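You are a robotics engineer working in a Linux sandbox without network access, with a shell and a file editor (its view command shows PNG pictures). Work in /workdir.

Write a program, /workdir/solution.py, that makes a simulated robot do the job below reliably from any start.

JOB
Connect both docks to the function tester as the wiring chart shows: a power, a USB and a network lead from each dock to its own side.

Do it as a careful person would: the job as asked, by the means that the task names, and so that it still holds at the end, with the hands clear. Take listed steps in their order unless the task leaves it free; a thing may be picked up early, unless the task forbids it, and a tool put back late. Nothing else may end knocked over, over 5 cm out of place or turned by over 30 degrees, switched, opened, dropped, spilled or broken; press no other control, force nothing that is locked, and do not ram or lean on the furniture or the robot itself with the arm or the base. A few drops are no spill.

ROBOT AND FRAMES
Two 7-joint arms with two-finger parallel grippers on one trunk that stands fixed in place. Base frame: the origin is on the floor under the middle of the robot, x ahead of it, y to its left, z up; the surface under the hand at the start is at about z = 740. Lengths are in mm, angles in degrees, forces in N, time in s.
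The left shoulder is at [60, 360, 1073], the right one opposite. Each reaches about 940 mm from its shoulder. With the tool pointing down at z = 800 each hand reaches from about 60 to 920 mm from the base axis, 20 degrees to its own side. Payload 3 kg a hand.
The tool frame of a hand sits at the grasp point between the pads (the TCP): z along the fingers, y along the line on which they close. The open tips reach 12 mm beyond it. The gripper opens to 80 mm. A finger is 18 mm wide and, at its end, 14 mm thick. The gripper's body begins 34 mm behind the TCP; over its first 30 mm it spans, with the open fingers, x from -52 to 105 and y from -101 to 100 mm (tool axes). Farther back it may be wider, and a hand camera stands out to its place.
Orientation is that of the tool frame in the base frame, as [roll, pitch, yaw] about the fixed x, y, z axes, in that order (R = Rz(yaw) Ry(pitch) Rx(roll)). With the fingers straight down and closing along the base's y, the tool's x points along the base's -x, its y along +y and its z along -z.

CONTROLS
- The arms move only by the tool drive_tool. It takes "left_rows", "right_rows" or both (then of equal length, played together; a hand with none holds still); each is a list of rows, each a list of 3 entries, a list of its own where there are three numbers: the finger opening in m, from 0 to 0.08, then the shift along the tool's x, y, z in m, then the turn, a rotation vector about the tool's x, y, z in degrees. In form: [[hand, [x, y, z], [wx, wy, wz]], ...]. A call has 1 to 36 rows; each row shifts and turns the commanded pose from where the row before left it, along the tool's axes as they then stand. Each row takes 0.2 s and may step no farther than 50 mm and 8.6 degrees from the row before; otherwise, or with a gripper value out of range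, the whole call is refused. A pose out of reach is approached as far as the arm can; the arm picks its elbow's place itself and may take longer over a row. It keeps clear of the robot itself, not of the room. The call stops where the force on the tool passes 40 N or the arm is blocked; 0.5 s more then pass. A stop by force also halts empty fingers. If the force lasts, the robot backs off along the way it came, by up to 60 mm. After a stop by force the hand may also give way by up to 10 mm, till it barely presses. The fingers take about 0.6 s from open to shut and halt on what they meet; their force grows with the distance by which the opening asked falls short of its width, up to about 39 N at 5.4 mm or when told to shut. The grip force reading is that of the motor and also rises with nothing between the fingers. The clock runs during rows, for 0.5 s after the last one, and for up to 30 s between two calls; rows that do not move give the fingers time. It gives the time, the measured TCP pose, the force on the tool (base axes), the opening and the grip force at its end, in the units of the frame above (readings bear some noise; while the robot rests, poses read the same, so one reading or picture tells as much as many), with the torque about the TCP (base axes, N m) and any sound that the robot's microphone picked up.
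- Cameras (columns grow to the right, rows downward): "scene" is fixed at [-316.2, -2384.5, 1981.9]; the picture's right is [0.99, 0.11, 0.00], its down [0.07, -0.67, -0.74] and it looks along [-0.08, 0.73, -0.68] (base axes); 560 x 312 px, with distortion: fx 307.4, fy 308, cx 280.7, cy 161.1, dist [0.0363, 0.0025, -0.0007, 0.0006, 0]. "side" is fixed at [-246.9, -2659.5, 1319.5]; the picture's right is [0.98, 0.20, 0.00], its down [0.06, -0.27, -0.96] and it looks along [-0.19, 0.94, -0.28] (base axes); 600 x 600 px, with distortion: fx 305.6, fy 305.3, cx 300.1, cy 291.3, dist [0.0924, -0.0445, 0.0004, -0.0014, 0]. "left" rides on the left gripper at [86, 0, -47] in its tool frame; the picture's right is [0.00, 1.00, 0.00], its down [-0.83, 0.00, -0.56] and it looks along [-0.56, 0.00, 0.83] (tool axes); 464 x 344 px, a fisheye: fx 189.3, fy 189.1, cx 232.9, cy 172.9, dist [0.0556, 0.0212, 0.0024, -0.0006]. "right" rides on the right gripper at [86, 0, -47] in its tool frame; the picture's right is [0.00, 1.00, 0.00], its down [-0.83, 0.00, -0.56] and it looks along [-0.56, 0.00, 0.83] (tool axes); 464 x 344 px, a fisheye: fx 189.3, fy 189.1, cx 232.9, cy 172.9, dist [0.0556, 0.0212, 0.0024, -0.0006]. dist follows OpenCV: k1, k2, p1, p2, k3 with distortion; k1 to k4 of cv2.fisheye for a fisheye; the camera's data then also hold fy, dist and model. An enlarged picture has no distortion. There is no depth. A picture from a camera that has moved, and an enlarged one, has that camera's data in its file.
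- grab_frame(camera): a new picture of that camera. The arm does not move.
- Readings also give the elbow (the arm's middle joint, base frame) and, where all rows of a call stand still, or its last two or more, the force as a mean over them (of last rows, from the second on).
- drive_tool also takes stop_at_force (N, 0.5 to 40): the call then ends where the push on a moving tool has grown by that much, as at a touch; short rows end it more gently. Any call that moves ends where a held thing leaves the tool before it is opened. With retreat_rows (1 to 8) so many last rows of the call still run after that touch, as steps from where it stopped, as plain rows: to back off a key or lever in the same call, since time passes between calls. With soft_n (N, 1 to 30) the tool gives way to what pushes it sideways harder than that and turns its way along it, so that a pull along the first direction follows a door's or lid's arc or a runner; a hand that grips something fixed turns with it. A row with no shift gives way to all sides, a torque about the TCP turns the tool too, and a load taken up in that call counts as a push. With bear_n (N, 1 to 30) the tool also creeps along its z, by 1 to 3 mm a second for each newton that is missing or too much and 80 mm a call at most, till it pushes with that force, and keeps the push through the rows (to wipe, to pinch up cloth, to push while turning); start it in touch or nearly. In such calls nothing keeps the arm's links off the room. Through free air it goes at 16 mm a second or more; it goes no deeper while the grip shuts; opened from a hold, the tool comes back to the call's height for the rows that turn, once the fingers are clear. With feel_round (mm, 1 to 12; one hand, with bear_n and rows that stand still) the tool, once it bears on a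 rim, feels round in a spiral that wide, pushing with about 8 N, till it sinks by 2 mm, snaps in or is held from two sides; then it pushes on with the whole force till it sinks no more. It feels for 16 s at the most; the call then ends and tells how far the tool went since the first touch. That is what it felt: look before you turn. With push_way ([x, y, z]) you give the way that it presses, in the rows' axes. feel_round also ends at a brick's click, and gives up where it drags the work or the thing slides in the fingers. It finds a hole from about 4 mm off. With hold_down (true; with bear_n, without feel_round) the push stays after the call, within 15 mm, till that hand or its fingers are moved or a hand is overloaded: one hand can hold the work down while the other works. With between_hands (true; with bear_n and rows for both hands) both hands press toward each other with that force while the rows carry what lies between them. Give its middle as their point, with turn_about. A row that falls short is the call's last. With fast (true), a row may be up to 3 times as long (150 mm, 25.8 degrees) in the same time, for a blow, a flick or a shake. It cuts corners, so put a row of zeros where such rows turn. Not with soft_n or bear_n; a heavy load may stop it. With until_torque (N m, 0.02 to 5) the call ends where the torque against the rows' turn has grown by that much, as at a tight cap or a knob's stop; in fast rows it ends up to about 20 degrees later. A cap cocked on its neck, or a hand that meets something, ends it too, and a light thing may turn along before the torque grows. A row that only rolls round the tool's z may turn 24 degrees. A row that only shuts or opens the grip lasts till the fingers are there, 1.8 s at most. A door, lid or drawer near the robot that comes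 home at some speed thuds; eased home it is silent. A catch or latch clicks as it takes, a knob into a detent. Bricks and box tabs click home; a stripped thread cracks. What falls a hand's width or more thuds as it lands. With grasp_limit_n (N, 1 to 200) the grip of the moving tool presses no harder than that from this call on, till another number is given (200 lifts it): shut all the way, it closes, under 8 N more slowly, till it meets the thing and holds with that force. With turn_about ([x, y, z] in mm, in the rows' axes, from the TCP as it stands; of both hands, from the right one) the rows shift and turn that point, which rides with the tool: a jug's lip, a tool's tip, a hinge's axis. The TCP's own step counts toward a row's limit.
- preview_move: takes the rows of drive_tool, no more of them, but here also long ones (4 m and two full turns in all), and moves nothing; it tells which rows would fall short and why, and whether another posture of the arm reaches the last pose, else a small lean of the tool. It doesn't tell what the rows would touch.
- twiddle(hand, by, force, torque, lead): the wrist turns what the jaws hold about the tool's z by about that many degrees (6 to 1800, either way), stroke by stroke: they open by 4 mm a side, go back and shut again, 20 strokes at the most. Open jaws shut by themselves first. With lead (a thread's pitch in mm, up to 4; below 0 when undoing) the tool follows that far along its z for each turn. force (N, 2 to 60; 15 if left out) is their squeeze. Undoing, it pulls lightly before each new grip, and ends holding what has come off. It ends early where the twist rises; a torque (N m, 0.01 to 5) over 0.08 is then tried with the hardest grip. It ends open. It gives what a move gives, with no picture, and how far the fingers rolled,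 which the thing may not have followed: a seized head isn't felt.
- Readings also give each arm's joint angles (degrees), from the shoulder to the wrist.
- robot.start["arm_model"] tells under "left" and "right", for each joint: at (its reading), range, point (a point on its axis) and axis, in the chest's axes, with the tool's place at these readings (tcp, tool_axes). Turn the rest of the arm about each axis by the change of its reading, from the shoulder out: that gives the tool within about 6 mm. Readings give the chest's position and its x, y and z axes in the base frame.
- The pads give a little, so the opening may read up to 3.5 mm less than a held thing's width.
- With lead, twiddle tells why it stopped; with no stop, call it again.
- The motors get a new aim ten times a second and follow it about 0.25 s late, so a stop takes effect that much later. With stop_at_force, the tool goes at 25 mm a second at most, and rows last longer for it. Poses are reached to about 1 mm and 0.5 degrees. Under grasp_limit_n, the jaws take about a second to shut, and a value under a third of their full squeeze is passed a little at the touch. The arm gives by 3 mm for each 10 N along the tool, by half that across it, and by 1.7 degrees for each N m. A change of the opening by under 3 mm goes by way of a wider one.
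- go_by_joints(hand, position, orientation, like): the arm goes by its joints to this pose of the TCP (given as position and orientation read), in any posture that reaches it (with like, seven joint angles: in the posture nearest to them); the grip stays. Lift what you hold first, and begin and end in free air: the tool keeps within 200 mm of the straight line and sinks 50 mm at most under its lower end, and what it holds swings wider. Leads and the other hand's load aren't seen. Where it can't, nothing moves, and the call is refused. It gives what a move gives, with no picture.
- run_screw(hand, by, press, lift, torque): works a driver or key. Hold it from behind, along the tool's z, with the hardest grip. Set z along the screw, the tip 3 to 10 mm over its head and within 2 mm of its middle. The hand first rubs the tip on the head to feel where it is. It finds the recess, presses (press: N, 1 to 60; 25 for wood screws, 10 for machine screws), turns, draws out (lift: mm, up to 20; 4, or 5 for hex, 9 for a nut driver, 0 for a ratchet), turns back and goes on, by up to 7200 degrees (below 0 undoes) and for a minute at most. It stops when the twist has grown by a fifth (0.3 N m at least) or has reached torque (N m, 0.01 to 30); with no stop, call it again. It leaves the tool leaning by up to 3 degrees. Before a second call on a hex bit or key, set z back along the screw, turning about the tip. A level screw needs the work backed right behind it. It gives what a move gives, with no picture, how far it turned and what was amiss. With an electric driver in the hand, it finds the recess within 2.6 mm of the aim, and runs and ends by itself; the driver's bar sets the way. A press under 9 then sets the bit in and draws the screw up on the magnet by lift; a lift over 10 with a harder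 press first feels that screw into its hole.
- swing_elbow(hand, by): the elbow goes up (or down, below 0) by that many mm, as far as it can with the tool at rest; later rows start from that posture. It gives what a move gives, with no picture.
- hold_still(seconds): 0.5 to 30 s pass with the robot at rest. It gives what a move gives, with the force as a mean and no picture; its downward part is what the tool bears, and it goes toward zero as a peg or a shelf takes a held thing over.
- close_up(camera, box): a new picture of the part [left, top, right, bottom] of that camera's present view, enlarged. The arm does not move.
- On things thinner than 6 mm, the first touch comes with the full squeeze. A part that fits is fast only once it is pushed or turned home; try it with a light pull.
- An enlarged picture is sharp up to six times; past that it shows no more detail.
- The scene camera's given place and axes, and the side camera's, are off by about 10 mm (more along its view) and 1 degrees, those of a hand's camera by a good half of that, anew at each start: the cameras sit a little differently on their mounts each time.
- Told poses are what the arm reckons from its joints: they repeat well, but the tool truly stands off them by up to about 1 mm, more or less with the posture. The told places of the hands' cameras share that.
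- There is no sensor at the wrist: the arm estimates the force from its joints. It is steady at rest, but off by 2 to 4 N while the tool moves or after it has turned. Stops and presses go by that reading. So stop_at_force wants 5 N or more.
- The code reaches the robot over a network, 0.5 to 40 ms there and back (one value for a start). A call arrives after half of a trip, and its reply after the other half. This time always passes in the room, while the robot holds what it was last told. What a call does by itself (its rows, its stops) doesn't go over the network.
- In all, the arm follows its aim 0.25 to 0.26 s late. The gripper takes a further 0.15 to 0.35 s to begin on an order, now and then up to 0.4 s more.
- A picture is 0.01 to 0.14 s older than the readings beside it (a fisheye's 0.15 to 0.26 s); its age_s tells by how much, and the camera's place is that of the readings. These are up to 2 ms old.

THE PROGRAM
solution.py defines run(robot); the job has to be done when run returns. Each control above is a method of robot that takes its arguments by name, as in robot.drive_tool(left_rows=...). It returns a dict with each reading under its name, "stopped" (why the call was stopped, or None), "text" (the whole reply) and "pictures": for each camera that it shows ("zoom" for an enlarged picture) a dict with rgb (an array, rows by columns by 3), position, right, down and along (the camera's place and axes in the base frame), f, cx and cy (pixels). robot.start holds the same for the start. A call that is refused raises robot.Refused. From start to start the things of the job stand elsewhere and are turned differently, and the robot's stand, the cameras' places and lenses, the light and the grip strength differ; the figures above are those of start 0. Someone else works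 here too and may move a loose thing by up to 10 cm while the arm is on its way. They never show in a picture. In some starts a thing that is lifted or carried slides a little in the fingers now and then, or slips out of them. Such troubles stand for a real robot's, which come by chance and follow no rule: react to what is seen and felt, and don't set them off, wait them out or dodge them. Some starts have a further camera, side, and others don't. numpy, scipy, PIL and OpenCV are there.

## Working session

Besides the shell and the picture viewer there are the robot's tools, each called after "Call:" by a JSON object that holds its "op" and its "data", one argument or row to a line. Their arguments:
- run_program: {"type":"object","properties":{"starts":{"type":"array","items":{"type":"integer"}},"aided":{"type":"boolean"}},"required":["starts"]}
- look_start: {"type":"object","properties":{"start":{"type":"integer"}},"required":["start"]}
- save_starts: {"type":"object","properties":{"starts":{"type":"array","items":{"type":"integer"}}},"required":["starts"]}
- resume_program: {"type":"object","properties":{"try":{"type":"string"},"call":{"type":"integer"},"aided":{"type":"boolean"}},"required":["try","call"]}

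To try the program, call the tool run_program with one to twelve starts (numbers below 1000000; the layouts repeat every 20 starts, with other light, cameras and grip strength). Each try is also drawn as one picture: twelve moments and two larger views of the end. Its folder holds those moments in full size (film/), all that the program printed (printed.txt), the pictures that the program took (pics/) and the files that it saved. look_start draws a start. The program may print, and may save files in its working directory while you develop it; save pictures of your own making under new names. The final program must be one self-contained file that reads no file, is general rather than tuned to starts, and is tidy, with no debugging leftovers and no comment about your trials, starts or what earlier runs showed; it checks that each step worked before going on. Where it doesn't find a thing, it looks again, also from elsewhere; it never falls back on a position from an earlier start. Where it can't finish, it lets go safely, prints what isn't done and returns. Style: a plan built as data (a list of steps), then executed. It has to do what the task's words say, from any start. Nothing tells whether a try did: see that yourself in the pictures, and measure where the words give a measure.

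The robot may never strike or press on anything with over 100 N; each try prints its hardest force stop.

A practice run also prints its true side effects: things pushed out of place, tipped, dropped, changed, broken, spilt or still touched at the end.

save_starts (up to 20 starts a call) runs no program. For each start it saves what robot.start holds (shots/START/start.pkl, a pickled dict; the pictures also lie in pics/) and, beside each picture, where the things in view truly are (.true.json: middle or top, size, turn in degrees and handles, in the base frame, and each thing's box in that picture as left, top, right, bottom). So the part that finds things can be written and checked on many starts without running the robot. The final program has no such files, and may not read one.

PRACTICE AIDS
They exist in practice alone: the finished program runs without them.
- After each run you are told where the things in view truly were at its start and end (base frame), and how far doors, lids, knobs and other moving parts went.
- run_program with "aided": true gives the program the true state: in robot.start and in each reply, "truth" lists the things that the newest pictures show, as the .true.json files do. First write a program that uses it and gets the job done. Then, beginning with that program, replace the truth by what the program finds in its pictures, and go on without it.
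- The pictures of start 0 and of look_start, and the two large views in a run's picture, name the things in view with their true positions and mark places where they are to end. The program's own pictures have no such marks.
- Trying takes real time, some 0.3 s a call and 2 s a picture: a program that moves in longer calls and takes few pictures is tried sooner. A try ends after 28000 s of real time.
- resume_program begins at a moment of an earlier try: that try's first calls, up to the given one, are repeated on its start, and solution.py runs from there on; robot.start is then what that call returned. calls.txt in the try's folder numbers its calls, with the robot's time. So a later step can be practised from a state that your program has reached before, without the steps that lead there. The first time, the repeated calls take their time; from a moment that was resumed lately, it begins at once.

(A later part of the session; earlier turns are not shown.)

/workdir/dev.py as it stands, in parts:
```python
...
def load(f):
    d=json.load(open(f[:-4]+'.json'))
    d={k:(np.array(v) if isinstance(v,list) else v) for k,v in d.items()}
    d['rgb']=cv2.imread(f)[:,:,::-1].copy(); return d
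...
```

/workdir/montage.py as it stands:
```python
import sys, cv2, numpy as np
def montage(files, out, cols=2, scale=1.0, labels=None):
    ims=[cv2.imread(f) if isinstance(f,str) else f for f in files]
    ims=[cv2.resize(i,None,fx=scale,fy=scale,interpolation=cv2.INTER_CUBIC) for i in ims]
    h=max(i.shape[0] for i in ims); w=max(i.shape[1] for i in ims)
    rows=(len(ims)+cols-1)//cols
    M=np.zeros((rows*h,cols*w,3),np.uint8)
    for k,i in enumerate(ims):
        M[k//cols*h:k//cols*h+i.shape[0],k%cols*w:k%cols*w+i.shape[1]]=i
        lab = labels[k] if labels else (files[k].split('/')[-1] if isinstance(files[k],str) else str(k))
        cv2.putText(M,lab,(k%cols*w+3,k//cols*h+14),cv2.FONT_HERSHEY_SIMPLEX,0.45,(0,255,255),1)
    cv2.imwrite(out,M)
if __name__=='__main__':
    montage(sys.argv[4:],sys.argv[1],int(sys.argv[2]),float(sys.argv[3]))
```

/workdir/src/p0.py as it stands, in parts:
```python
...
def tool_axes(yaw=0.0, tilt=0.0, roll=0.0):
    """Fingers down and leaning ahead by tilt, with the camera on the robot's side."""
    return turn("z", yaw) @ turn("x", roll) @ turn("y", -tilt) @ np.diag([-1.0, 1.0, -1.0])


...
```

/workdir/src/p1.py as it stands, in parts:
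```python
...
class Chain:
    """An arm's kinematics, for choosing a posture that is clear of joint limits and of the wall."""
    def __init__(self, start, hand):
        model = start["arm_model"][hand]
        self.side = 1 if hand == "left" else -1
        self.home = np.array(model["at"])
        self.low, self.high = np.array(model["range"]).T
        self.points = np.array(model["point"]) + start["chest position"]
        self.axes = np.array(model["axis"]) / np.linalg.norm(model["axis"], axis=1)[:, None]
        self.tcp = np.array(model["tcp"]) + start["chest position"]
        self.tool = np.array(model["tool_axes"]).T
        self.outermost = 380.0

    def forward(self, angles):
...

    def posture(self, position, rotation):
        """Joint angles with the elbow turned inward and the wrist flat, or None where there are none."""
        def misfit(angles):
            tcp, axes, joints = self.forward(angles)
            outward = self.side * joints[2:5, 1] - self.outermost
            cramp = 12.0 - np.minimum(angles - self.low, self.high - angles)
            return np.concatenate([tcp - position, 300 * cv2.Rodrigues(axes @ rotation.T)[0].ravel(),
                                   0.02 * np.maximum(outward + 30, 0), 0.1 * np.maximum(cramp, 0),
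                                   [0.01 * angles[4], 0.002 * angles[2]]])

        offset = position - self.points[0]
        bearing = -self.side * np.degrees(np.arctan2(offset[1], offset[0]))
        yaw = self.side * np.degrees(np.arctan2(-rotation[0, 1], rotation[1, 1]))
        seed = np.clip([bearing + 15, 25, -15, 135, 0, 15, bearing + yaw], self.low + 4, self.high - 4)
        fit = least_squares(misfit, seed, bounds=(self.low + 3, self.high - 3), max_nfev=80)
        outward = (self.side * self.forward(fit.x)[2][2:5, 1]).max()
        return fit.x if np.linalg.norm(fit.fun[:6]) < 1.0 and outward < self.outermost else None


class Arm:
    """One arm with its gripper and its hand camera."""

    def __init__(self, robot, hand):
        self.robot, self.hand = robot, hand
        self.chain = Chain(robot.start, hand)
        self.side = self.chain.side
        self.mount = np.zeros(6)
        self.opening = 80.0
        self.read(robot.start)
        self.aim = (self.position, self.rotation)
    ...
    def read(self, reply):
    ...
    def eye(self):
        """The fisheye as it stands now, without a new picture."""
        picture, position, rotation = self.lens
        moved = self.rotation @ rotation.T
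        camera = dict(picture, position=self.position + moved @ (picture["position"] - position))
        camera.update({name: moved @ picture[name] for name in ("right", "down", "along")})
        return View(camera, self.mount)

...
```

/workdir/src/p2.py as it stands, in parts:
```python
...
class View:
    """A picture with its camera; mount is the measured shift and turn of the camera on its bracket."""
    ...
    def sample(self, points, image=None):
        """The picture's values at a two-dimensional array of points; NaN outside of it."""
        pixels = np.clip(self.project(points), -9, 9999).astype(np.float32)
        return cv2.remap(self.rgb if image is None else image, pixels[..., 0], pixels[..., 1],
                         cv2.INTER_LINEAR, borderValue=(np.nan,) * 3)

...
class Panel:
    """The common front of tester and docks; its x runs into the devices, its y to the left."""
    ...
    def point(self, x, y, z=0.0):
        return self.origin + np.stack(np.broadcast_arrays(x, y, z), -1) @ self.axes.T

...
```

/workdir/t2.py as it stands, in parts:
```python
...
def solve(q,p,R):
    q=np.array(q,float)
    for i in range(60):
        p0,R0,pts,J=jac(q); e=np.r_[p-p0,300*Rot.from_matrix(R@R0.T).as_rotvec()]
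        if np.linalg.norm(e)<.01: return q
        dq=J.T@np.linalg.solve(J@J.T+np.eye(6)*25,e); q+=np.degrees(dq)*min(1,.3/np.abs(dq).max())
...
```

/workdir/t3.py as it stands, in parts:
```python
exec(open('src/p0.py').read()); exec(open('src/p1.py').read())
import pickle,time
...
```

Call:
{"op": "run_program", "data": {
  "starts": [0],
  "aided": true
}}

```text
start 0: the program ran to its end; ended at 109 s after 108 calls; force stops 0; side effects: none; picture: runs/011_start0/film.png
truly, at the start (base frame, mm): power lead middle [387.0, 74.0, 743.0]; power plug middle [489.0, 91.0, 746.0], turned -95.0 degrees; power plug middle [485.0, 40.0, 746.0], turned -95.0 degrees; usb lead middle [414.0, 306.0, 742.0]; usb plug middle [517.0, 305.0, 744.0], turned -105.0 degrees; usb plug middle [503.0, 255.0, 744.0], turned -105.0 degrees; network lead middle [306.0, 71.0, 742.0]; network plug middle [401.0, 114.0, 747.0], turned -80.0 degrees; network plug middle [410.0, 63.0, 747.0], turned -80.0 degrees; power lead middle [353.0, -157.0, 743.0]; power plug middle [452.0, -128.0, 746.0], turned -88.0 degrees; power plug middle [454.0, -180.0, 746.0], turned -88.0 degrees; usb lead middle [360.0, -41.0, 742.0]; usb plug middle [457.0, -6.0, 744.0], turned -85.0 degrees; usb plug middle [462.0, -58.0, 744.0], turned -85.0 degrees; network lead middle [414.0, -232.0, 743.0]
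truly, at the end (base frame, mm): power lead middle [387.0, 74.0, 743.0]; power plug middle [489.0, 91.0, 746.0], turned -95.0 degrees; power plug middle [485.0, 40.0, 746.0], turned -95.0 degrees; usb lead middle [414.0, 306.0, 742.0]; usb plug middle [517.0, 305.0, 744.0], turned -105.0 degrees; usb plug middle [503.0, 255.0, 744.0], turned -105.0 degrees; network lead middle [306.0, 71.0, 742.0]; network plug middle [401.0, 114.0, 747.0], turned -80.0 degrees; network plug middle [410.0, 63.0, 747.0], turned -80.0 degrees; power lead middle [353.0, -157.0, 743.0]; power plug middle [452.0, -128.0, 746.0], turned -88.0 degrees; power plug middle [454.0, -180.0, 746.0], turned -88.0 degrees; usb lead middle [360.0, -41.0, 742.0]; usb plug middle [457.0, -6.0, 744.0], turned -85.0 degrees; usb plug middle [462.0, -58.0, 744.0], turned -85.0 degrees; network lead middle [414.0, -232.0, 743.0]
[579.    2.  775.5] 1
calibrated 42 [  9.13  -2.37   1.67  -0.4   -0.37   0.2  578.75  11.35 775.16   0.04] 0.14475638321609965
[585.    8.  775.5] -1
calibrated 42 [  1.    -2.26  -4.13   0.08  -0.02  -0.6  579.88   9.75 777.45  -0.03] 0.2338425266825261
```

Call:
{"op": "run_program", "data": {
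  "starts": [1,2,3,4,5,6,7,8,9,10],
  "aided": true
}}

```text
start 1: the program ran to its end; ended at 112 s after 103 calls; force stops 0; side effects: none; picture: runs/012_start1/film.png
truly, at the start (base frame, mm): power lead middle [364.0, 96.0, 743.0]; power plug middle [467.0, 96.0, 746.0], turned -104.0 degrees; power plug middle [454.0, 46.0, 746.0], turned -104.0 degrees; usb lead middle [374.0, 251.0, 745.0]; usb plug middle [462.0, 305.0, 744.0], turned -78.0 degrees; usb plug middle [477.0, 255.0, 744.0], turned -72.0 degrees; network lead middle [370.0, 222.0, 745.0]; network plug middle [471.0, 191.0, 747.0], turned -121.0 degrees; network plug middle [442.0, 145.0, 747.0], turned -122.0 degrees; power lead middle [361.0, -100.0, 743.0]; power plug middle [459.0, -133.0, 746.0], turned -123.0 degrees; power plug middle [430.0, -177.0, 746.0], turned -123.0 degrees; usb lead middle [353.0, -21.0, 742.0]; usb plug middle [456.0, -30.0, 744.0], turned -110.0 degrees; usb plug middle [438.0, -79.0, 744.0], turned -110.0 degrees; network lead middle [329.0, -207.0, 743.0]
truly, at the end (base frame, mm): power lead middle [364.0, 96.0, 743.0]; power plug middle [467.0, 96.0, 746.0], turned -104.0 degrees; power plug middle [454.0, 46.0, 746.0], turned -104.0 degrees; usb lead middle [374.0, 251.0, 745.0]; usb plug middle [462.0, 305.0, 744.0], turned -78.0 degrees; usb plug middle [477.0, 255.0, 744.0], turned -72.0 degrees; network lead middle [370.0, 222.0, 745.0]; network plug middle [471.0, 191.0, 747.0], turned -121.0 degrees; network plug middle [442.0, 145.0, 747.0], turned -122.0 degrees; power lead middle [361.0, -100.0, 743.0]; power plug middle [459.0, -133.0, 746.0], turned -123.0 degrees; power plug middle [430.0, -177.0, 746.0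], turned -123.0 degrees; usb lead middle [353.0, -21.0, 742.0]; usb plug middle [456.0, -30.0, 744.0], turned -110.0 degrees; usb plug middle [438.0, -79.0, 744.0], turned -110.0 degrees; network lead middle [329.0, -207.0, 743.0]
[537.    2.  775.5] 0
calibrated 42 [  5.53  -0.38  -7.68   0.07   0.23  -0.13 529.4   10.27 775.49  -0.14] 0.10088037034906377
[537.   11.  775.5] 0
calibrated 42 [ -0.3   -4.04  -3.14   0.62   0.07   0.2  529.77  10.12 776.27   0.03] 0.1325169173465195

start 2: the program ran to its end; ended at 112 s after 108 calls; force stops 0; side effects: none; picture: runs/012_start2/film.png
truly, at the start (base frame, mm): power lead middle [467.0, 109.0, 743.0]; power plug middle [571.0, 104.0, 746.0], turned -107.0 degrees; power plug middle [555.0, 54.0, 746.0], turned -107.0 degrees; usb lead middle [445.0, 190.0, 742.0]; usb plug middle [541.0, 226.0, 744.0], turned -84.0 degrees; usb plug middle [547.0, 174.0, 744.0], turned -84.0 degrees; network lead middle [556.0, 117.0, 744.0]; network plug middle [631.0, 188.0, 747.0], turned -61.0 degrees; network plug middle [656.0, 142.0, 747.0], turned -61.0 degrees; power lead middle [491.0, -122.0, 743.0]; power plug middle [594.0, -132.0, 746.0], turned -110.0 degrees; power plug middle [576.0, -181.0, 746.0], turned -110.0 degrees; usb lead middle [522.0, 4.0, 742.0]; usb plug middle [623.0, -15.0, 744.0], turned -116.0 degrees; usb plug middle [600.0, -62.0, 744.0], turned -116.0 degrees; network lead middle [536.0, -287.0, 743.0]
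truly, at the end (base frame, mm): power lead middle [467.0, 109.0, 743.0]; power plug middle [571.0, 104.0, 746.0], turned -107.0 degrees; power plug middle [555.0, 54.0, 746.0], turned -107.0 degrees; usb lead middle [445.0, 190.0, 742.0]; usb plug middle [541.0, 226.0, 744.0], turned -84.0 degrees; usb plug middle [547.0, 174.0, 744.0], turned -84.0 degrees; network lead middle [556.0, 117.0, 744.0]; network plug middle [631.0, 188.0, 747.0], turned -61.0 degrees; network plug middle [656.0, 142.0, 747.0], turned -61.0 degrees; power lead middle [491.0, -122.0, 743.0]; power plug middle [594.0, -132.0, 746.0], turned -110.0 degrees; power plug middle [576.0, -181.0, 746.0], turned -110.0 degrees; usb lead middle [522.0, 4.0, 742.0]; usb plug middle [623.0, -15.0, 744.0], turned -116.0 degrees; usb plug middle [600.0, -62.0, 744.0], turned -116.0 degrees; network lead middle [536.0, -287.0, 743.0]
[690.    5.  775.5] 0
calibrated 42 [  0.99  -3.5    4.17   0.73   0.48   0.24 680.64  10.54 775.51   0.21] 0.12915544093836148
[669.    8.  775.5] 0
calibrated 42 [ -2.56   1.18  11.77  -0.34   0.41  -0.16 679.58   9.44 776.75   0.04] 0.10695386373968789

start 3: the program ran to its end; ended at 108 s after 109 calls; force stops 0; side effects: none; picture: runs/012_start3/film.png
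truly, at the start (base frame, mm): power lead middle [517.0, 26.0, 747.0]; power plug middle [587.0, 100.0, 746.0], turned -57.0 degrees; power plug middle [615.0, 57.0, 746.0], turned -57.0 degrees; usb lead middle [541.0, 203.0, 742.0]; usb plug middle [640.0, 231.0, 744.0], turned -89.0 degrees; usb plug middle [642.0, 179.0, 744.0], turned -89.0 degrees; network lead middle [406.0, 84.0, 742.0]; network plug middle [505.0, 119.0, 747.0], turned -85.0 degrees; network plug middle [509.0, 67.0, 747.0], turned -85.0 degrees; power lead middle [394.0, -64.0, 741.0]; power plug middle [494.0, -38.0, 746.0], turned -90.0 degrees; power plug middle [494.0, -90.0, 746.0], turned -90.0 degrees; usb lead middle [519.0, -89.0, 744.0]; usb plug middle [622.0, -99.0, 744.0], turned -114.0 degrees; usb plug middle [601.0, -147.0, 744.0], turned -114.0 degrees; network lead middle [652.0, -373.0, 743.0]
truly, at the end (base frame, mm): power lead middle [517.0, 26.0, 747.0]; power plug middle [587.0, 100.0, 746.0], turned -57.0 degrees; power plug middle [615.0, 57.0, 746.0], turned -57.0 degrees; usb lead middle [541.0, 203.0, 742.0]; usb plug middle [640.0, 231.0, 744.0], turned -89.0 degrees; usb plug middle [642.0, 179.0, 744.0], turned -89.0 degrees; network lead middle [406.0, 84.0, 742.0]; network plug middle [505.0, 119.0, 747.0], turned -85.0 degrees; network plug middle [509.0, 67.0, 747.0], turned -85.0 degrees; power lead middle [394.0, -64.0, 741.0]; power plug middle [494.0, -38.0, 746.0], turned -90.0 degrees; power plug middle [494.0, -90.0, 746.0], turned -90.0 degrees; usb lead middle [519.0, -89.0, 744.0]; usb plug middle [622.0, -99.0, 744.0], turned -114.0 degrees; usb plug middle [601.0, -147.0, 744.0], turned -114.0 degrees; network lead middle [652.0,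 -373.0, 743.0]
[672.   11.  775.5] -1
calibrated 42 [ -3.19  -0.28  -7.2   -0.58   0.1   -0.09 678.48  10.19 775.35  -0.12] 0.1611867781527276
[687.   11.  775.5] 0
calibrated 42 [  0.53   2.14 -10.04   0.42  -0.27  -0.15 678.92   9.87 776.21   0.05] 0.13639406199957632

start 4: the program ran to its end; ended at 115 s after 105 calls; force stops 0; side effects: none; picture: runs/012_start4/film.png
truly, at the start (base frame, mm): power lead middle [403.0, 159.0, 743.0]; power plug middle [491.0, 214.0, 746.0], turned -73.0 degrees; power plug middle [506.0, 164.0, 746.0], turned -75.0 degrees; usb lead middle [294.0, 335.0, 742.0]; usb plug middle [393.0, 363.0, 744.0], turned -89.0 degrees; usb plug middle [394.0, 311.0, 744.0], turned -89.0 degrees; network lead middle [302.0, 180.0, 744.0]; network plug middle [398.0, 221.0, 747.0], turned -82.0 degrees; network plug middle [406.0, 170.0, 747.0], turned -82.0 degrees; power lead middle [375.0, -137.0, 750.0]; power plug middle [468.0, -99.0, 746.0], turned -82.0 degrees; power plug middle [476.0, -150.0, 746.0], turned -82.0 degrees; usb lead middle [375.0, 78.0, 744.0]; usb plug middle [475.0, 52.0, 744.0], turned -117.0 degrees; usb plug middle [449.0, 7.0, 744.0], turned -121.0 degrees; network lead middle [310.0, -140.0, 743.0]
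truly, at the end (base frame, mm): power lead middle [403.0, 159.0, 743.0]; power plug middle [491.0, 214.0, 746.0], turned -73.0 degrees; power plug middle [506.0, 164.0, 746.0], turned -75.0 degrees; usb lead middle [294.0, 335.0, 742.0]; usb plug middle [393.0, 363.0, 744.0], turned -89.0 degrees; usb plug middle [394.0, 311.0, 744.0], turned -89.0 degrees; network lead middle [302.0, 180.0, 744.0]; network plug middle [398.0, 221.0, 747.0], turned -82.0 degrees; network plug middle [406.0, 170.0, 747.0], turned -82.0 degrees; power lead middle [375.0, -137.0, 750.0]; power plug middle [468.0, -99.0, 746.0], turned -82.0 degrees; power plug middle [476.0, -150.0, 746.0], turned -82.0 degrees; usb lead middle [375.0, 78.0, 744.0]; usb plug middle [475.0, 52.0, 744.0], turned -117.0 degrees; usb plug middle [449.0, 7.0, 744.0], turned -121.0 degrees; network lead middle [310.0, -140.0, 743.0]
[531.   59.  775.5] -1
calibrated 42 [ -1.05  -4.06   1.27  -0.31   0.35  -0.71 529.25  59.77 774.86  -0.02] 0.14250934339425514
[522.   56.  775.5] 1
skip the right arm cannot reach there
calibrated 36 [  3.53   4.5    4.32  -0.3   -0.43   0.41 529.65  59.51 776.43   0.02] 0.12165524413321914

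start 5: the program ran to its end; ended at 106 s after 109 calls; force stops 0; side effects: none; picture: runs/012_start5/film.png
truly, at the start (base frame, mm): power lead middle [510.0, 96.0, 743.0]; power plug middle [611.0, 120.0, 746.0], turned -91.0 degrees; power plug middle [610.0, 68.0, 746.0], turned -91.0 degrees; usb lead middle [405.0, 201.0, 742.0]; usb plug middle [475.0, 277.0, 744.0], turned -58.0 degrees; usb plug middle [501.0, 236.0, 747.0], turned -52.0 degrees; network lead middle [506.0, 192.0, 743.0]; network plug middle [606.0, 206.0, 747.0], turned -92.0 degrees; network plug middle [607.0, 154.0, 747.0], turned -99.0 degrees; power lead middle [508.0, -154.0, 743.0]; power plug middle [610.0, -135.0, 746.0], turned -94.0 degrees; power plug middle [606.0, -187.0, 746.0], turned -94.0 degrees; usb lead middle [538.0, 21.0, 742.0]; usb plug middle [641.0, 29.0, 744.0], turned -101.0 degrees; usb plug middle [631.0, -22.0, 744.0], turned -101.0 degrees; network lead middle [476.0, -325.0, 743.0]
truly, at the end (base frame, mm): power lead middle [510.0, 96.0, 743.0]; power plug middle [611.0, 120.0, 746.0], turned -91.0 degrees; power plug middle [610.0, 68.0, 746.0], turned -91.0 degrees; usb lead middle [405.0, 201.0, 742.0]; usb plug middle [475.0, 277.0, 744.0], turned -58.0 degrees; usb plug middle [501.0, 236.0, 747.0], turned -52.0 degrees; network lead middle [506.0, 192.0, 743.0]; network plug middle [606.0, 206.0, 747.0], turned -92.0 degrees; network plug middle [607.0, 154.0, 747.0], turned -99.0 degrees; power lead middle [508.0, -154.0, 743.0]; power plug middle [610.0, -135.0, 746.0], turned -94.0 degrees; power plug middle [606.0, -187.0, 746.0], turned -94.0 degrees; usb lead middle [538.0, 21.0, 742.0]; usb plug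 middle [641.0, 29.0, 744.0], turned -101.0 degrees; usb plug middle [631.0, -22.0, 744.0], turned -101.0 degrees; network lead middle [476.0, -325.0, 743.0]
[681.    5.  775.5] 0
calibrated 42 [  1.81   0.27   0.65   0.24   0.49   0.25 680.47   9.8  774.81   0.19] 0.2383167280468553
[669.   14.  775.5] 0
calibrated 40 [ -5.2    4.32   8.22  -0.16  -0.11  -0.26 679.07   9.26 776.75   0.17] 0.1597431043414598

start 6: the program ran to its end; ended at 109 s after 103 calls; force stops 0; side effects: none; picture: runs/012_start6/film.png
truly, at the start (base frame, mm): power lead middle [385.0, 56.0, 744.0]; power plug middle [484.0, 86.0, 746.0], turned -88.0 degrees; power plug middle [484.0, 34.0, 746.0], turned -90.0 degrees; usb lead middle [376.0, 302.0, 742.0]; usb plug middle [475.0, 332.0, 744.0], turned -88.0 degrees; usb plug middle [477.0, 280.0, 744.0], turned -88.0 degrees; network lead middle [366.0, 210.0, 743.0]; network plug middle [464.0, 173.0, 747.0], turned -125.0 degrees; network plug middle [435.0, 131.0, 747.0], turned -125.0 degrees; power lead middle [338.0, -207.0, 744.0]; power plug middle [409.0, -132.0, 746.0], turned -58.0 degrees; power plug middle [438.0, -175.0, 746.0], turned -58.0 degrees; usb lead middle [306.0, 29.0, 742.0]; usb plug middle [406.0, 58.0, 744.0], turned -90.0 degrees; usb plug middle [406.0, 5.0, 744.0], turned -89.0 degrees; network lead middle [327.0, -203.0, 745.0]
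truly, at the end (base frame, mm): power lead middle [385.0, 56.0, 744.0]; power plug middle [484.0, 86.0, 746.0], turned -88.0 degrees; power plug middle [484.0, 34.0, 746.0], turned -90.0 degrees; usb lead middle [376.0, 302.0, 742.0]; usb plug middle [475.0, 332.0, 744.0], turned -88.0 degrees; usb plug middle [477.0, 280.0, 744.0], turned -88.0 degrees; network lead middle [366.0, 210.0, 743.0]; network plug middle [464.0, 173.0, 747.0], turned -125.0 degrees; network plug middle [435.0, 131.0, 747.0], turned -125.0 degrees; power lead middle [338.0, -207.0, 744.0]; power plug middle [409.0, -132.0, 746.0], turned -58.0 degrees; power plug middle [438.0, -175.0, 746.0], turned -58.0 degrees; usb lead middle [306.0, 29.0, 742.0]; usb plug middle [406.0, 58.0, 744.0], turned -90.0 degrees; usb plug middle [406.0, 5.0, 744.0], turned -89.0 degrees; network lead middle [327.0, -203.0, 745.0]
[528.    8.  775.5] 0
calibrated 42 [  0.98   0.66   3.8    0.51  -0.16  -0.44 529.12   9.52 775.49  -0.04] 0.11207977591514103
[531.   14.  775.5] 0
calibrated 42 [ -3.73   0.6   -1.25   0.12  -0.18   0.08 529.71  10.51 777.04  -0.01] 0.14344644479838234

start 7: the program ran to its end; ended at 109 s after 105 calls; force stops 0; side effects: none; picture: runs/012_start7/film.png
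truly, at the start (base frame, mm): power lead middle [347.0, 84.0, 743.0]; power plug middle [450.0, 93.0, 746.0], turned -99.0 degrees; power plug middle [442.0, 42.0, 746.0], turned -99.0 degrees; usb lead middle [346.0, 277.0, 742.0]; usb plug middle [447.0, 300.0, 744.0], turned -92.0 degrees; usb plug middle [445.0, 248.0, 744.0], turned -92.0 degrees; network lead middle [345.0, 141.0, 745.0]; network plug middle [434.0, 202.0, 747.0], turned -68.0 degrees; network plug middle [447.0, 150.0, 747.0], turned -67.0 degrees; power lead middle [370.0, -202.0, 743.0]; power plug middle [455.0, -142.0, 746.0], turned -70.0 degrees; power plug middle [472.0, -192.0, 746.0], turned -66.0 degrees; usb lead middle [329.0, -10.0, 742.0]; usb plug middle [432.0, -9.0, 744.0], turned -104.0 degrees; usb plug middle [419.0, -59.0, 744.0], turned -104.0 degrees; network lead middle [303.0, -264.0, 744.0]
truly, at the end (base frame, mm): power lead middle [347.0, 84.0, 743.0]; power plug middle [450.0, 93.0, 746.0], turned -99.0 degrees; power plug middle [442.0, 42.0, 746.0], turned -99.0 degrees; usb lead middle [346.0, 277.0, 742.0]; usb plug middle [447.0, 300.0, 744.0], turned -92.0 degrees; usb plug middle [445.0, 248.0, 744.0], turned -92.0 degrees; network lead middle [345.0, 141.0, 745.0]; network plug middle [434.0, 202.0, 747.0], turned -68.0 degrees; network plug middle [447.0, 150.0, 747.0], turned -67.0 degrees; power lead middle [370.0, -202.0, 743.0]; power plug middle [455.0, -142.0, 746.0], turned -70.0 degrees; power plug middle [472.0, -192.0, 746.0], turned -66.0 degrees; usb lead middle [329.0, -10.0, 742.0]; usb plug middle [432.0, -9.0, 744.0], turned -104.0 degrees; usb plug middle [419.0, -59.0, 744.0], turned -104.0 degrees; network lead middle [303.0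, -264.0, 744.0]
[522.   11.  775.5] 0
calibrated 42 [  0.13   4.92   2.95  -0.51  -0.18  -0.26 529.24  10.56 775.61   0.  ] 0.14990460141018913
[525.    2.  775.5] 0
calibrated 42 [  5.84   1.38   8.23   0.29   0.53   0.65 530.6   10.56 776.65  -0.1 ] 0.1351434359997279

start 8: the program crashed; ended at 65 s after 59 calls; force stops 0; side effects: none; picture: runs/012_start8/film.png
truly, at the start (base frame, mm): power lead middle [538.0, 125.0, 743.0]; power plug middle [630.0, 172.0, 746.0], turned -78.0 degrees; power plug middle [641.0, 121.0, 746.0], turned -77.0 degrees; usb lead middle [423.0, 355.0, 742.0]; usb plug middle [521.0, 387.0, 744.0], turned -87.0 degrees; usb plug middle [524.0, 335.0, 744.0], turned -87.0 degrees; network lead middle [499.0, 220.0, 743.0]; network plug middle [591.0, 271.0, 747.0], turned -75.0 degrees; network plug middle [604.0, 221.0, 747.0], turned -75.0 degrees; power lead middle [503.0, -16.0, 743.0]; power plug middle [606.0, -8.0, 746.0], turned -100.0 degrees; power plug middle [597.0, -59.0, 746.0], turned -100.0 degrees; usb lead middle [472.0, 78.0, 744.0]; usb plug middle [575.0, 84.0, 745.0], turned -104.0 degrees; usb plug middle [564.0, 32.0, 744.0], turned -100.0 degrees; network lead middle [494.0, -201.0, 743.0]
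truly, at the end (base frame, mm): power lead middle [538.0, 125.0, 743.0]; power plug middle [630.0, 172.0, 746.0], turned -78.0 degrees; power plug middle [641.0, 121.0, 746.0], turned -77.0 degrees; usb lead middle [423.0, 355.0, 742.0]; usb plug middle [521.0, 387.0, 744.0], turned -87.0 degrees; usb plug middle [524.0, 335.0, 744.0], turned -87.0 degrees; network lead middle [499.0, 220.0, 743.0]; network plug middle [591.0, 271.0, 747.0], turned -75.0 degrees; network plug middle [604.0, 221.0, 747.0], turned -75.0 degrees; power lead middle [503.0, -16.0, 743.0]; power plug middle [606.0, -8.0, 746.0], turned -100.0 degrees; power plug middle [597.0, -59.0, 746.0], turned -100.0 degrees; usb lead middle [472.0, 78.0, 744.0]; usb plug middle [575.0, 84.0, 745.0], turned -104.0 degrees; usb plug middle [564.0, 32.0, 744.0], turned -100.0 degrees; network lead middle [494.0, -201.0, 743.0]
[675.  110.  775.5] 1
calibrated 42 [ -4.13   1.4   -2.37  -0.52   0.23   0.45 679.06 110.62 775.07  -0.04] 0.11386959081994705
Traceback (most recent call last):
  File "solution.py", line 338, in run
    a.travel((np.array([400.,a.side*60,960]),tool_axes(0,18))); a.settle()
    ~~~~~~~~^^^^^^^^^^^^^^^^^^^^^^^^^^^^^^^^^^^^^^^^^^^^^^^^^^
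  File "solution.py", line 130, in travel
    raise Trouble("the %s arm cannot reach there" % self.hand)
<run_path>.Trouble: the right arm cannot reach there

start 9: the program ran to its end; ended at 109 s after 111 calls; force stops 0; side effects: none; picture: runs/012_start9/film.png
truly, at the start (base frame, mm): power lead middle [403.0, 28.0, 744.0]; power plug middle [494.0, 76.0, 746.0], turned -78.0 degrees; power plug middle [506.0, 24.0, 746.0], turned -76.0 degrees; usb lead middle [452.0, 338.0, 742.0]; usb plug middle [550.0, 307.0, 744.0], turned -122.0 degrees; usb plug middle [522.0, 263.0, 744.0], turned -122.0 degrees; network lead middle [488.0, 132.0, 743.0]; network plug middle [579.0, 185.0, 747.0], turned -74.0 degrees; network plug middle [593.0, 135.0, 747.0], turned -74.0 degrees; power lead middle [480.0, -153.0, 743.0]; power plug middle [583.0, -163.0, 746.0], turned -110.0 degrees; power plug middle [565.0, -212.0, 746.0], turned -110.0 degrees; usb lead middle [444.0, -4.0, 742.0]; usb plug middle [545.0, -24.0, 744.0], turned -117.0 degrees; usb plug middle [521.0, -71.0, 744.0], turned -116.0 degrees; network lead middle [493.0, -313.0, 743.0]
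truly, at the end (base frame, mm): power lead middle [403.0, 28.0, 744.0]; power plug middle [494.0, 76.0, 746.0], turned -78.0 degrees; power plug middle [506.0, 24.0, 746.0], turned -76.0 degrees; usb lead middle [452.0, 338.0, 742.0]; usb plug middle [550.0, 307.0, 744.0], turned -122.0 degrees; usb plug middle [522.0, 263.0, 744.0], turned -122.0 degrees; network lead middle [488.0, 132.0, 743.0]; network plug middle [579.0, 185.0, 747.0], turned -74.0 degrees; network plug middle [593.0, 135.0, 747.0], turned -74.0 degrees; power lead middle [480.0, -153.0, 743.0]; power plug middle [583.0, -163.0, 746.0], turned -110.0 degrees; power plug middle [565.0, -212.0, 746.0], turned -110.0 degrees; usb lead middle [444.0, -4.0, 742.0]; usb plug middle [545.0, -24.0, 744.0], turned -117.0 degrees; usb plug middle [521.0, -71.0, 744.0], turned -116.0 degrees; network lead middle [493.0, -313.0, 743.0]
[624.   11.  775.5] 0
calibrated 42 [ -1.97  -0.23   9.91  -0.24  -0.2   -0.26 629.9   10.03 774.83  -0.11] 0.16887625757610134
[630.   14.  775.5] 0
calibrated 42 [ -5.45   1.47   1.45   0.25   0.14   0.04 628.64  10.2  776.43   0.06] 0.12050917502798478

start 10: the program ran to its end; ended at 113 s after 111 calls; force stops 0; side effects: none; picture: runs/012_start10/film.png
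truly, at the start (base frame, mm): power lead middle [452.0, 39.0, 743.0]; power plug middle [543.0, 89.0, 746.0], turned -76.0 degrees; power plug middle [555.0, 38.0, 746.0], turned -76.0 degrees; usb lead middle [437.0, 257.0, 742.0]; usb plug middle [522.0, 316.0, 744.0], turned -70.0 degrees; usb plug middle [540.0, 267.0, 744.0], turned -70.0 degrees; network lead middle [394.0, 117.0, 743.0]; network plug middle [477.0, 181.0, 747.0], turned -67.0 degrees; network plug middle [498.0, 133.0, 747.0], turned -67.0 degrees; power lead middle [449.0, -142.0, 743.0]; power plug middle [547.0, -108.0, 746.0], turned -85.0 degrees; power plug middle [551.0, -159.0, 746.0], turned -85.0 degrees; usb lead middle [433.0, -35.0, 742.0]; usb plug middle [531.0, -6.0, 744.0], turned -89.0 degrees; usb plug middle [533.0, -58.0, 744.0], turned -89.0 degrees; network lead middle [500.0, -316.0, 743.0]
truly, at the end (base frame, mm): power lead middle [452.0, 39.0, 743.0]; power plug middle [543.0, 89.0, 746.0], turned -76.0 degrees; power plug middle [555.0, 38.0, 746.0], turned -76.0 degrees; usb lead middle [437.0, 257.0, 742.0]; usb plug middle [522.0, 316.0, 744.0], turned -70.0 degrees; usb plug middle [540.0, 267.0, 744.0], turned -70.0 degrees; network lead middle [394.0, 117.0, 743.0]; network plug middle [477.0, 181.0, 747.0], turned -67.0 degrees; network plug middle [498.0, 133.0, 747.0], turned -67.0 degrees; power lead middle [449.0, -142.0, 743.0]; power plug middle [547.0, -108.0, 746.0], turned -85.0 degrees; power plug middle [551.0, -159.0, 746.0], turned -85.0 degrees; usb lead middle [433.0, -35.0, 742.0]; usb plug middle [531.0, -6.0, 744.0], turned -89.0 degrees; usb plug middle [533.0, -58.0, 744.0], turned -89.0 degrees; network lead middle [500.0,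 -316.0, 743.0]
[624.   14.  775.5] 1
calibrated 39 [ -3.63   5.71  -4.57  -0.42   0.01   0.38 629.66   9.71 774.9    0.06] 0.14222522246555747
[624.    2.  775.5] -1
calibrated 41 [  3.93   5.16   8.99   0.46   0.78  -0.2  628.89  10.22 776.52  -0.08] 0.10362784962113909
```

```bash
cd /workdir && cat > t4.py <<'E'
exec(open('src/p0.py').read()); src=open('src/p1.py').read().replace("        outward = (self.side * self.forward(fit.x)","        self.fit=fit\n        outward = (self.side * self.forward(fit.x)"); exec(src)
import pickle,time
np.set_printoptions(precision=1, suppress=True, linewidth=200)
for n in (0,8,4):
    s=pickle.load(open(f'shots/{n}/start.pkl','rb'))
    C=Chain(s,'right')
    print(C.posture(np.array([400,-60,960.]),tool_axes(0,18)),C.fit.x,C.fit.nfev,C.fit.status,C.fit.fun[:6],C.forward(C.fit.x)[2][2:5,1], s['chest position'])
E
python3 t4.py
```

```text
[ -6.4 -16.1  52.1 153.4  -0.4  24.   46.4] [ -6.4 -16.1  52.1 153.4  -0.4  24.   46.4] 80 0 [ 0. -0.  0.  0.  0.  0.] [-350.3 -290.9 -123.8] [-0.1, -0.1, 1073.0]
[ -1.1 -14.5  46.1 153.4  -5.7  24.   50.2] [ -1.1 -14.5  46.1 153.4  -5.7  24.   50.2] 80 0 [ 0.  0. -0.  0.  0.  0.] [-358.5 -300.1 -127.6] [-0.1, 0.0, 1073.1]
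[  2.  -13.8  42.7 153.3  -8.1  24.2  51.9] [  2.  -13.8  42.7 153.3  -8.1  24.2  51.9] 80 0 [ 0.  0. -0.  0.  0.  0.] [-362.4 -304.5 -129.3] [-0.1, 0.2, 1072.9]
```

```bash
cd /workdir && python3 - <<'E'
s=open('src/p1.py').read()
a=s.index("    def posture(self"); b=s.index("class Arm:")
s=s[:a]+'''    def posture(self, position, rotation):
        """Joint angles with the elbow turned inward and the wrist flat, or None where there are none."""
        def misfit(angles):
            tcp, axes, joints = self.forward(angles)
            outward = self.side * joints[2:5, 1] - self.outermost
            room = np.minimum(angles - self.low, self.high - angles)
            return np.concatenate([tcp - position, 300 * cv2.Rodrigues(axes @ rotation.T)[0].ravel(),
                                   np.logaddexp(0, outward / 20 + 1), np.logaddexp(0, 3 - room / 3),
                                   [0.015 * angles[4], 0.004 * angles[2]]])

        offset = position - self.points[0]
        bearing = -self.side * np.degrees(np.arctan2(offset[1], offset[0]))
        yaw = self.side * np.degrees(np.arctan2(-rotation[0, 1], rotation[1, 1]))
        angles = np.array([bearing + 15, 25, -15, 135, 0, 15, bearing + yaw])
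        for attempt in range(40):
            errors = misfit(angles)
            slopes = np.stack([misfit(angles + nudge) - errors for nudge in 0.01 * np.eye(7)], 1) / 0.01
            damping = 1e-4 * 1.25 ** attempt
            step = -np.linalg.solve(slopes.T @ slopes + damping * np.eye(7), slopes.T @ errors)
            angles = angles + step / max(1.0, abs(step).max() / 15)
            if abs(step).max() < 0.3:
                break
        reached = np.linalg.norm(misfit(angles)[:6]) < 1.5
        inside = (angles > self.low + 3).all() and (angles < self.high - 3).all()
        outward = (self.side * self.forward(angles)[2][2:5, 1]).max()
        return angles if reached and inside and outward < self.outermost else None


'''+s[b:]
open('src/p1.py','w').write(s)
E
python3 t3.py; cat > t4.py <<'E'
exec(open('src/p0.py').read()); exec(open('src/p1.py').read())
import pickle,time
np.set_printoptions(precision=0, suppress=True, linewidth=200)
rng=np.random.default_rng(0)
s=pickle.load(open(f'shots/8/start.pkl','rb')); C=Chain(s,'right'); C.outermost=410
bad=0;t=time.time()
for i in range(400):
    p=np.array([rng.uniform(340,720),-rng.uniform(-50,380),rng.uniform(755,1050)]); y=rng.uniform(-60,60); tl=rng.uniform(-20,20)
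    q=C.posture(p,tool_axes(y,tl))
    if q is None: print(p,round(y),round(tl))
    elif abs(q[4])>60 or abs(q[2])>70 : print('odd',p,round(y),round(tl),q)
print(time.time()-t)
E
python3 t4.py
```

```text
[[-164.0, 164.0], [-99.0, 99.0], [-164.0, 164.0], [6.0, 174.0], [-164.0, 164.0], [-33.0, 179.0], [-209.0, 119.0]] [7.42, -18.31, 8.14, 134.32, 2.84, 63.95, 14.03]
left (560, 115, 785) [ 49.  32. -21. 135.  -0.  -2.  34.] [ 235.  201. 1299.]
left (530, 260, 785) [ 27.  26. -12. 149.   1. -14.  16.] [ 255.  282. 1323.]
left (712, 366, 785) [ 10.  40.  -7. 115.  28.   6. -22.] [ 324.  325. 1262.]
left (712, -10, 785) [ 43.  53. -14.  89.  -0.  22.  36.] [ 295.  171. 1199.]
left (400, 60, 960) [-12. -19.  59. 153.   7.  24.  41.] [  16.  279. 1386.]
left (350, 380, 1200) [-36. -53.  20. 141.  16.  91. -23.] [ -92.  216. 1324.]
0.03702902793884277
right (560, 115, 785) [ 49.  32. -21. 135.  -0.  -2.  34.] [ 235. -201. 1299.]
right (530, 260, 785) [ 27.  26. -12. 149.   1. -14.  16.] [ 255. -282. 1323.]
right (712, 366, 785) [ 10.  40.  -7. 115.  28.   6. -22.] [ 324. -325. 1262.]
right (712, -10, 785) [ 43.  53. -14.  89.  -0.  22.  36.] [ 295. -171. 1199.]
right (400, 60, 960) [-12. -19.  59. 153.   7.  24.  41.] [  16. -279. 1386.]
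right (350, 380, 1200) [-36. -53.  20. 141.  16.  91. -23.] [ -92. -216. 1323.]
0.03680014610290527
yaw -90
340 20 20 20 20 20 | 380 20 20 15 20 20 | 420 20 20 20 20 20 | 460 20 20 20 20 20 | 520 20 20 20 20 20 | 600 20 20 20 20 20 | 700 20 20 20 20 20 | 
yaw -60
340 20 20 15 10 20 | 380 20 20 20 20 20 | 420 20 20 20 10 20 | 460 20 20 20 20 20 | 520 20 20 20 20 20 | 600 20 20 20 20 20 | 700 20 20 20 20 20 | 
yaw -35
340 20 15 10  5  0 | 380 20 20 15 15  5 | 420 20 20 20 20  5 | 460 20 20 20 20 10 | 520 20 20 20 20 20 | 600 20 20 20 20 20 | 700 20 20 20 20 20 | 
yaw 0
340 20 20 15  5  0 | 380 20 20 20 15 10 | 420 20 20 20 15 15 | 460 20 20 20 20 20 | 520 20 20 20 20 20 | 600 20 20 20 20 20 | 700 20 20 20 20 20 | 
yaw 35
340 20 20 20 10  5 | 380 20 20 20 20 15 | 420 20 20 20 20 20 | 460 20 20 20 20 20 | 520 20 20 20 20 20 | 600 20 20 20 20 20 | 700 20 20 20 20 20 | 
yaw 60
340 20 20 20 10 10 | 380 20 20 20 20 20 | 420 20 20 20 20 20 | 460 20 20 20 20 20 | 520 20 20 20 20 20 | 600 20 20 20 20 20 | 700 20 20 20 20 20 | 
yaw 90
340 20 20 20 20 20 | 380 20 20 20 20 20 | 420 20 20 20 20 20 | 460 20 20 20 20 20 | 520 20 20 20 20 20 | 600 20 20 20 20 20 | 700 20 20 20 20 20 | 
odd [ 388. -262.  838.] -37 15 [ 133.    3. -122.  166.  -56.   10.  103.]
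odd [ 345. -257.  966.] 18 4 [-42. -84.  67. 166.  69.  86. -47.]
odd [ 342. -260.  955.] 19 7 [-40. -86.  69. 169.  75.  85. -49.]
[709.  19. 985.] -3 -15
odd [ 351. -236.  820.] 9 12 [ 85.  19. -75. 164. -86. -18.  91.]
odd [ 499. -375.  878.] -38 11 [ 75.   6. -74. 155.  -5.  15.  43.]
odd [ 341. -236.  981.] -21 14 [-30. -86.  68. 168.  67.  77.   2.]
odd [ 345. -306.  901.] -8 4 [-48. -84.  81. 170.  82.  82. -31.]
[ 345. -210.  784.] 45 18
[ 341. -333.  854.] 14 17
odd [ 363. -184.  821.] 24 13 [ 58.   9. -41. 164. -64.  -8.  58.]
[ 345. -351.  850.] 41 18
[705.  49. 778.] 21 -11
odd [ 343. -372.  799.] -32 9 [-30.  14.  48. 169.  74. -18. -25.]
[ 368. -369.  924.] -20 14
odd [ 357. -284.  850.] 54 19 [-129.    9.  153.  171.   83.    6. -113.]
odd [ 446. -301.  848.] -19 16 [ 81.   7. -76. 164. -30.   0.  55.]
odd [372.  15. 928.] -60 9 [129.  17. -76. 136.  11.  44. 104.]
odd [ 347. -114.  847.] -50 11 [132.  11. -85. 160.  -1.  21.  99.]
odd [352. -44. 966.] -47 20 [153.  51. -99. 144.  39.  56.  70.]
[ 348. -376.  842.] -5 2
odd [ 353. -367.  921.] -50 -7 [-63. -59.  69. 165.  62.  73.   2.]
2.101759672164917
```

```bash
cd /workdir && cat > ds.py <<'E'
import pickle,glob,time
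for f in ('p0','p1','p2','p3'):
    try: exec(open(f'src/{f}.py').read())
    except FileNotFoundError: pass
from montage import montage
np.set_printoptions(precision=2, suppress=True, linewidth=200)
def note(*a): print(*a)
DS={int(f.split('start')[1].split('/')[0]):pickle.load(open(f,'rb')) for f in sorted(glob.glob('runs/01[12]_*/data.pkl'))}
def show(im): return np.nan_to_num(im).clip(0,255).astype(np.uint8)[:,:,::-1].copy()
E
cat > t5.py <<'E'
exec(open('ds.py').read())
ims=[]
for n in (3,4,5,6):
  for hand,sg in (('left',1),('right',-1)):
    d=DS[n][hand]; P=Panel(*d['panel'])
    for k in ((1,3) if hand=='left' else (1,3)):
        v=View(d['tops'][k][0],d['mount']); yc=sg*(60 if k==1 else 280)
        x,y=np.meshgrid(np.arange(60,-300,-1.),np.arange(yc+190,yc-190,-1.),indexing='ij')
        ims.append(show(v.sample(P.point(x,y,750-P.origin[2]))))
  ims[-4],ims[-3]=ims[-3],ims[-4]
montage(ims,'v/a.png',4,1)
E
python3 t5.py
```

```text
(no output)
```

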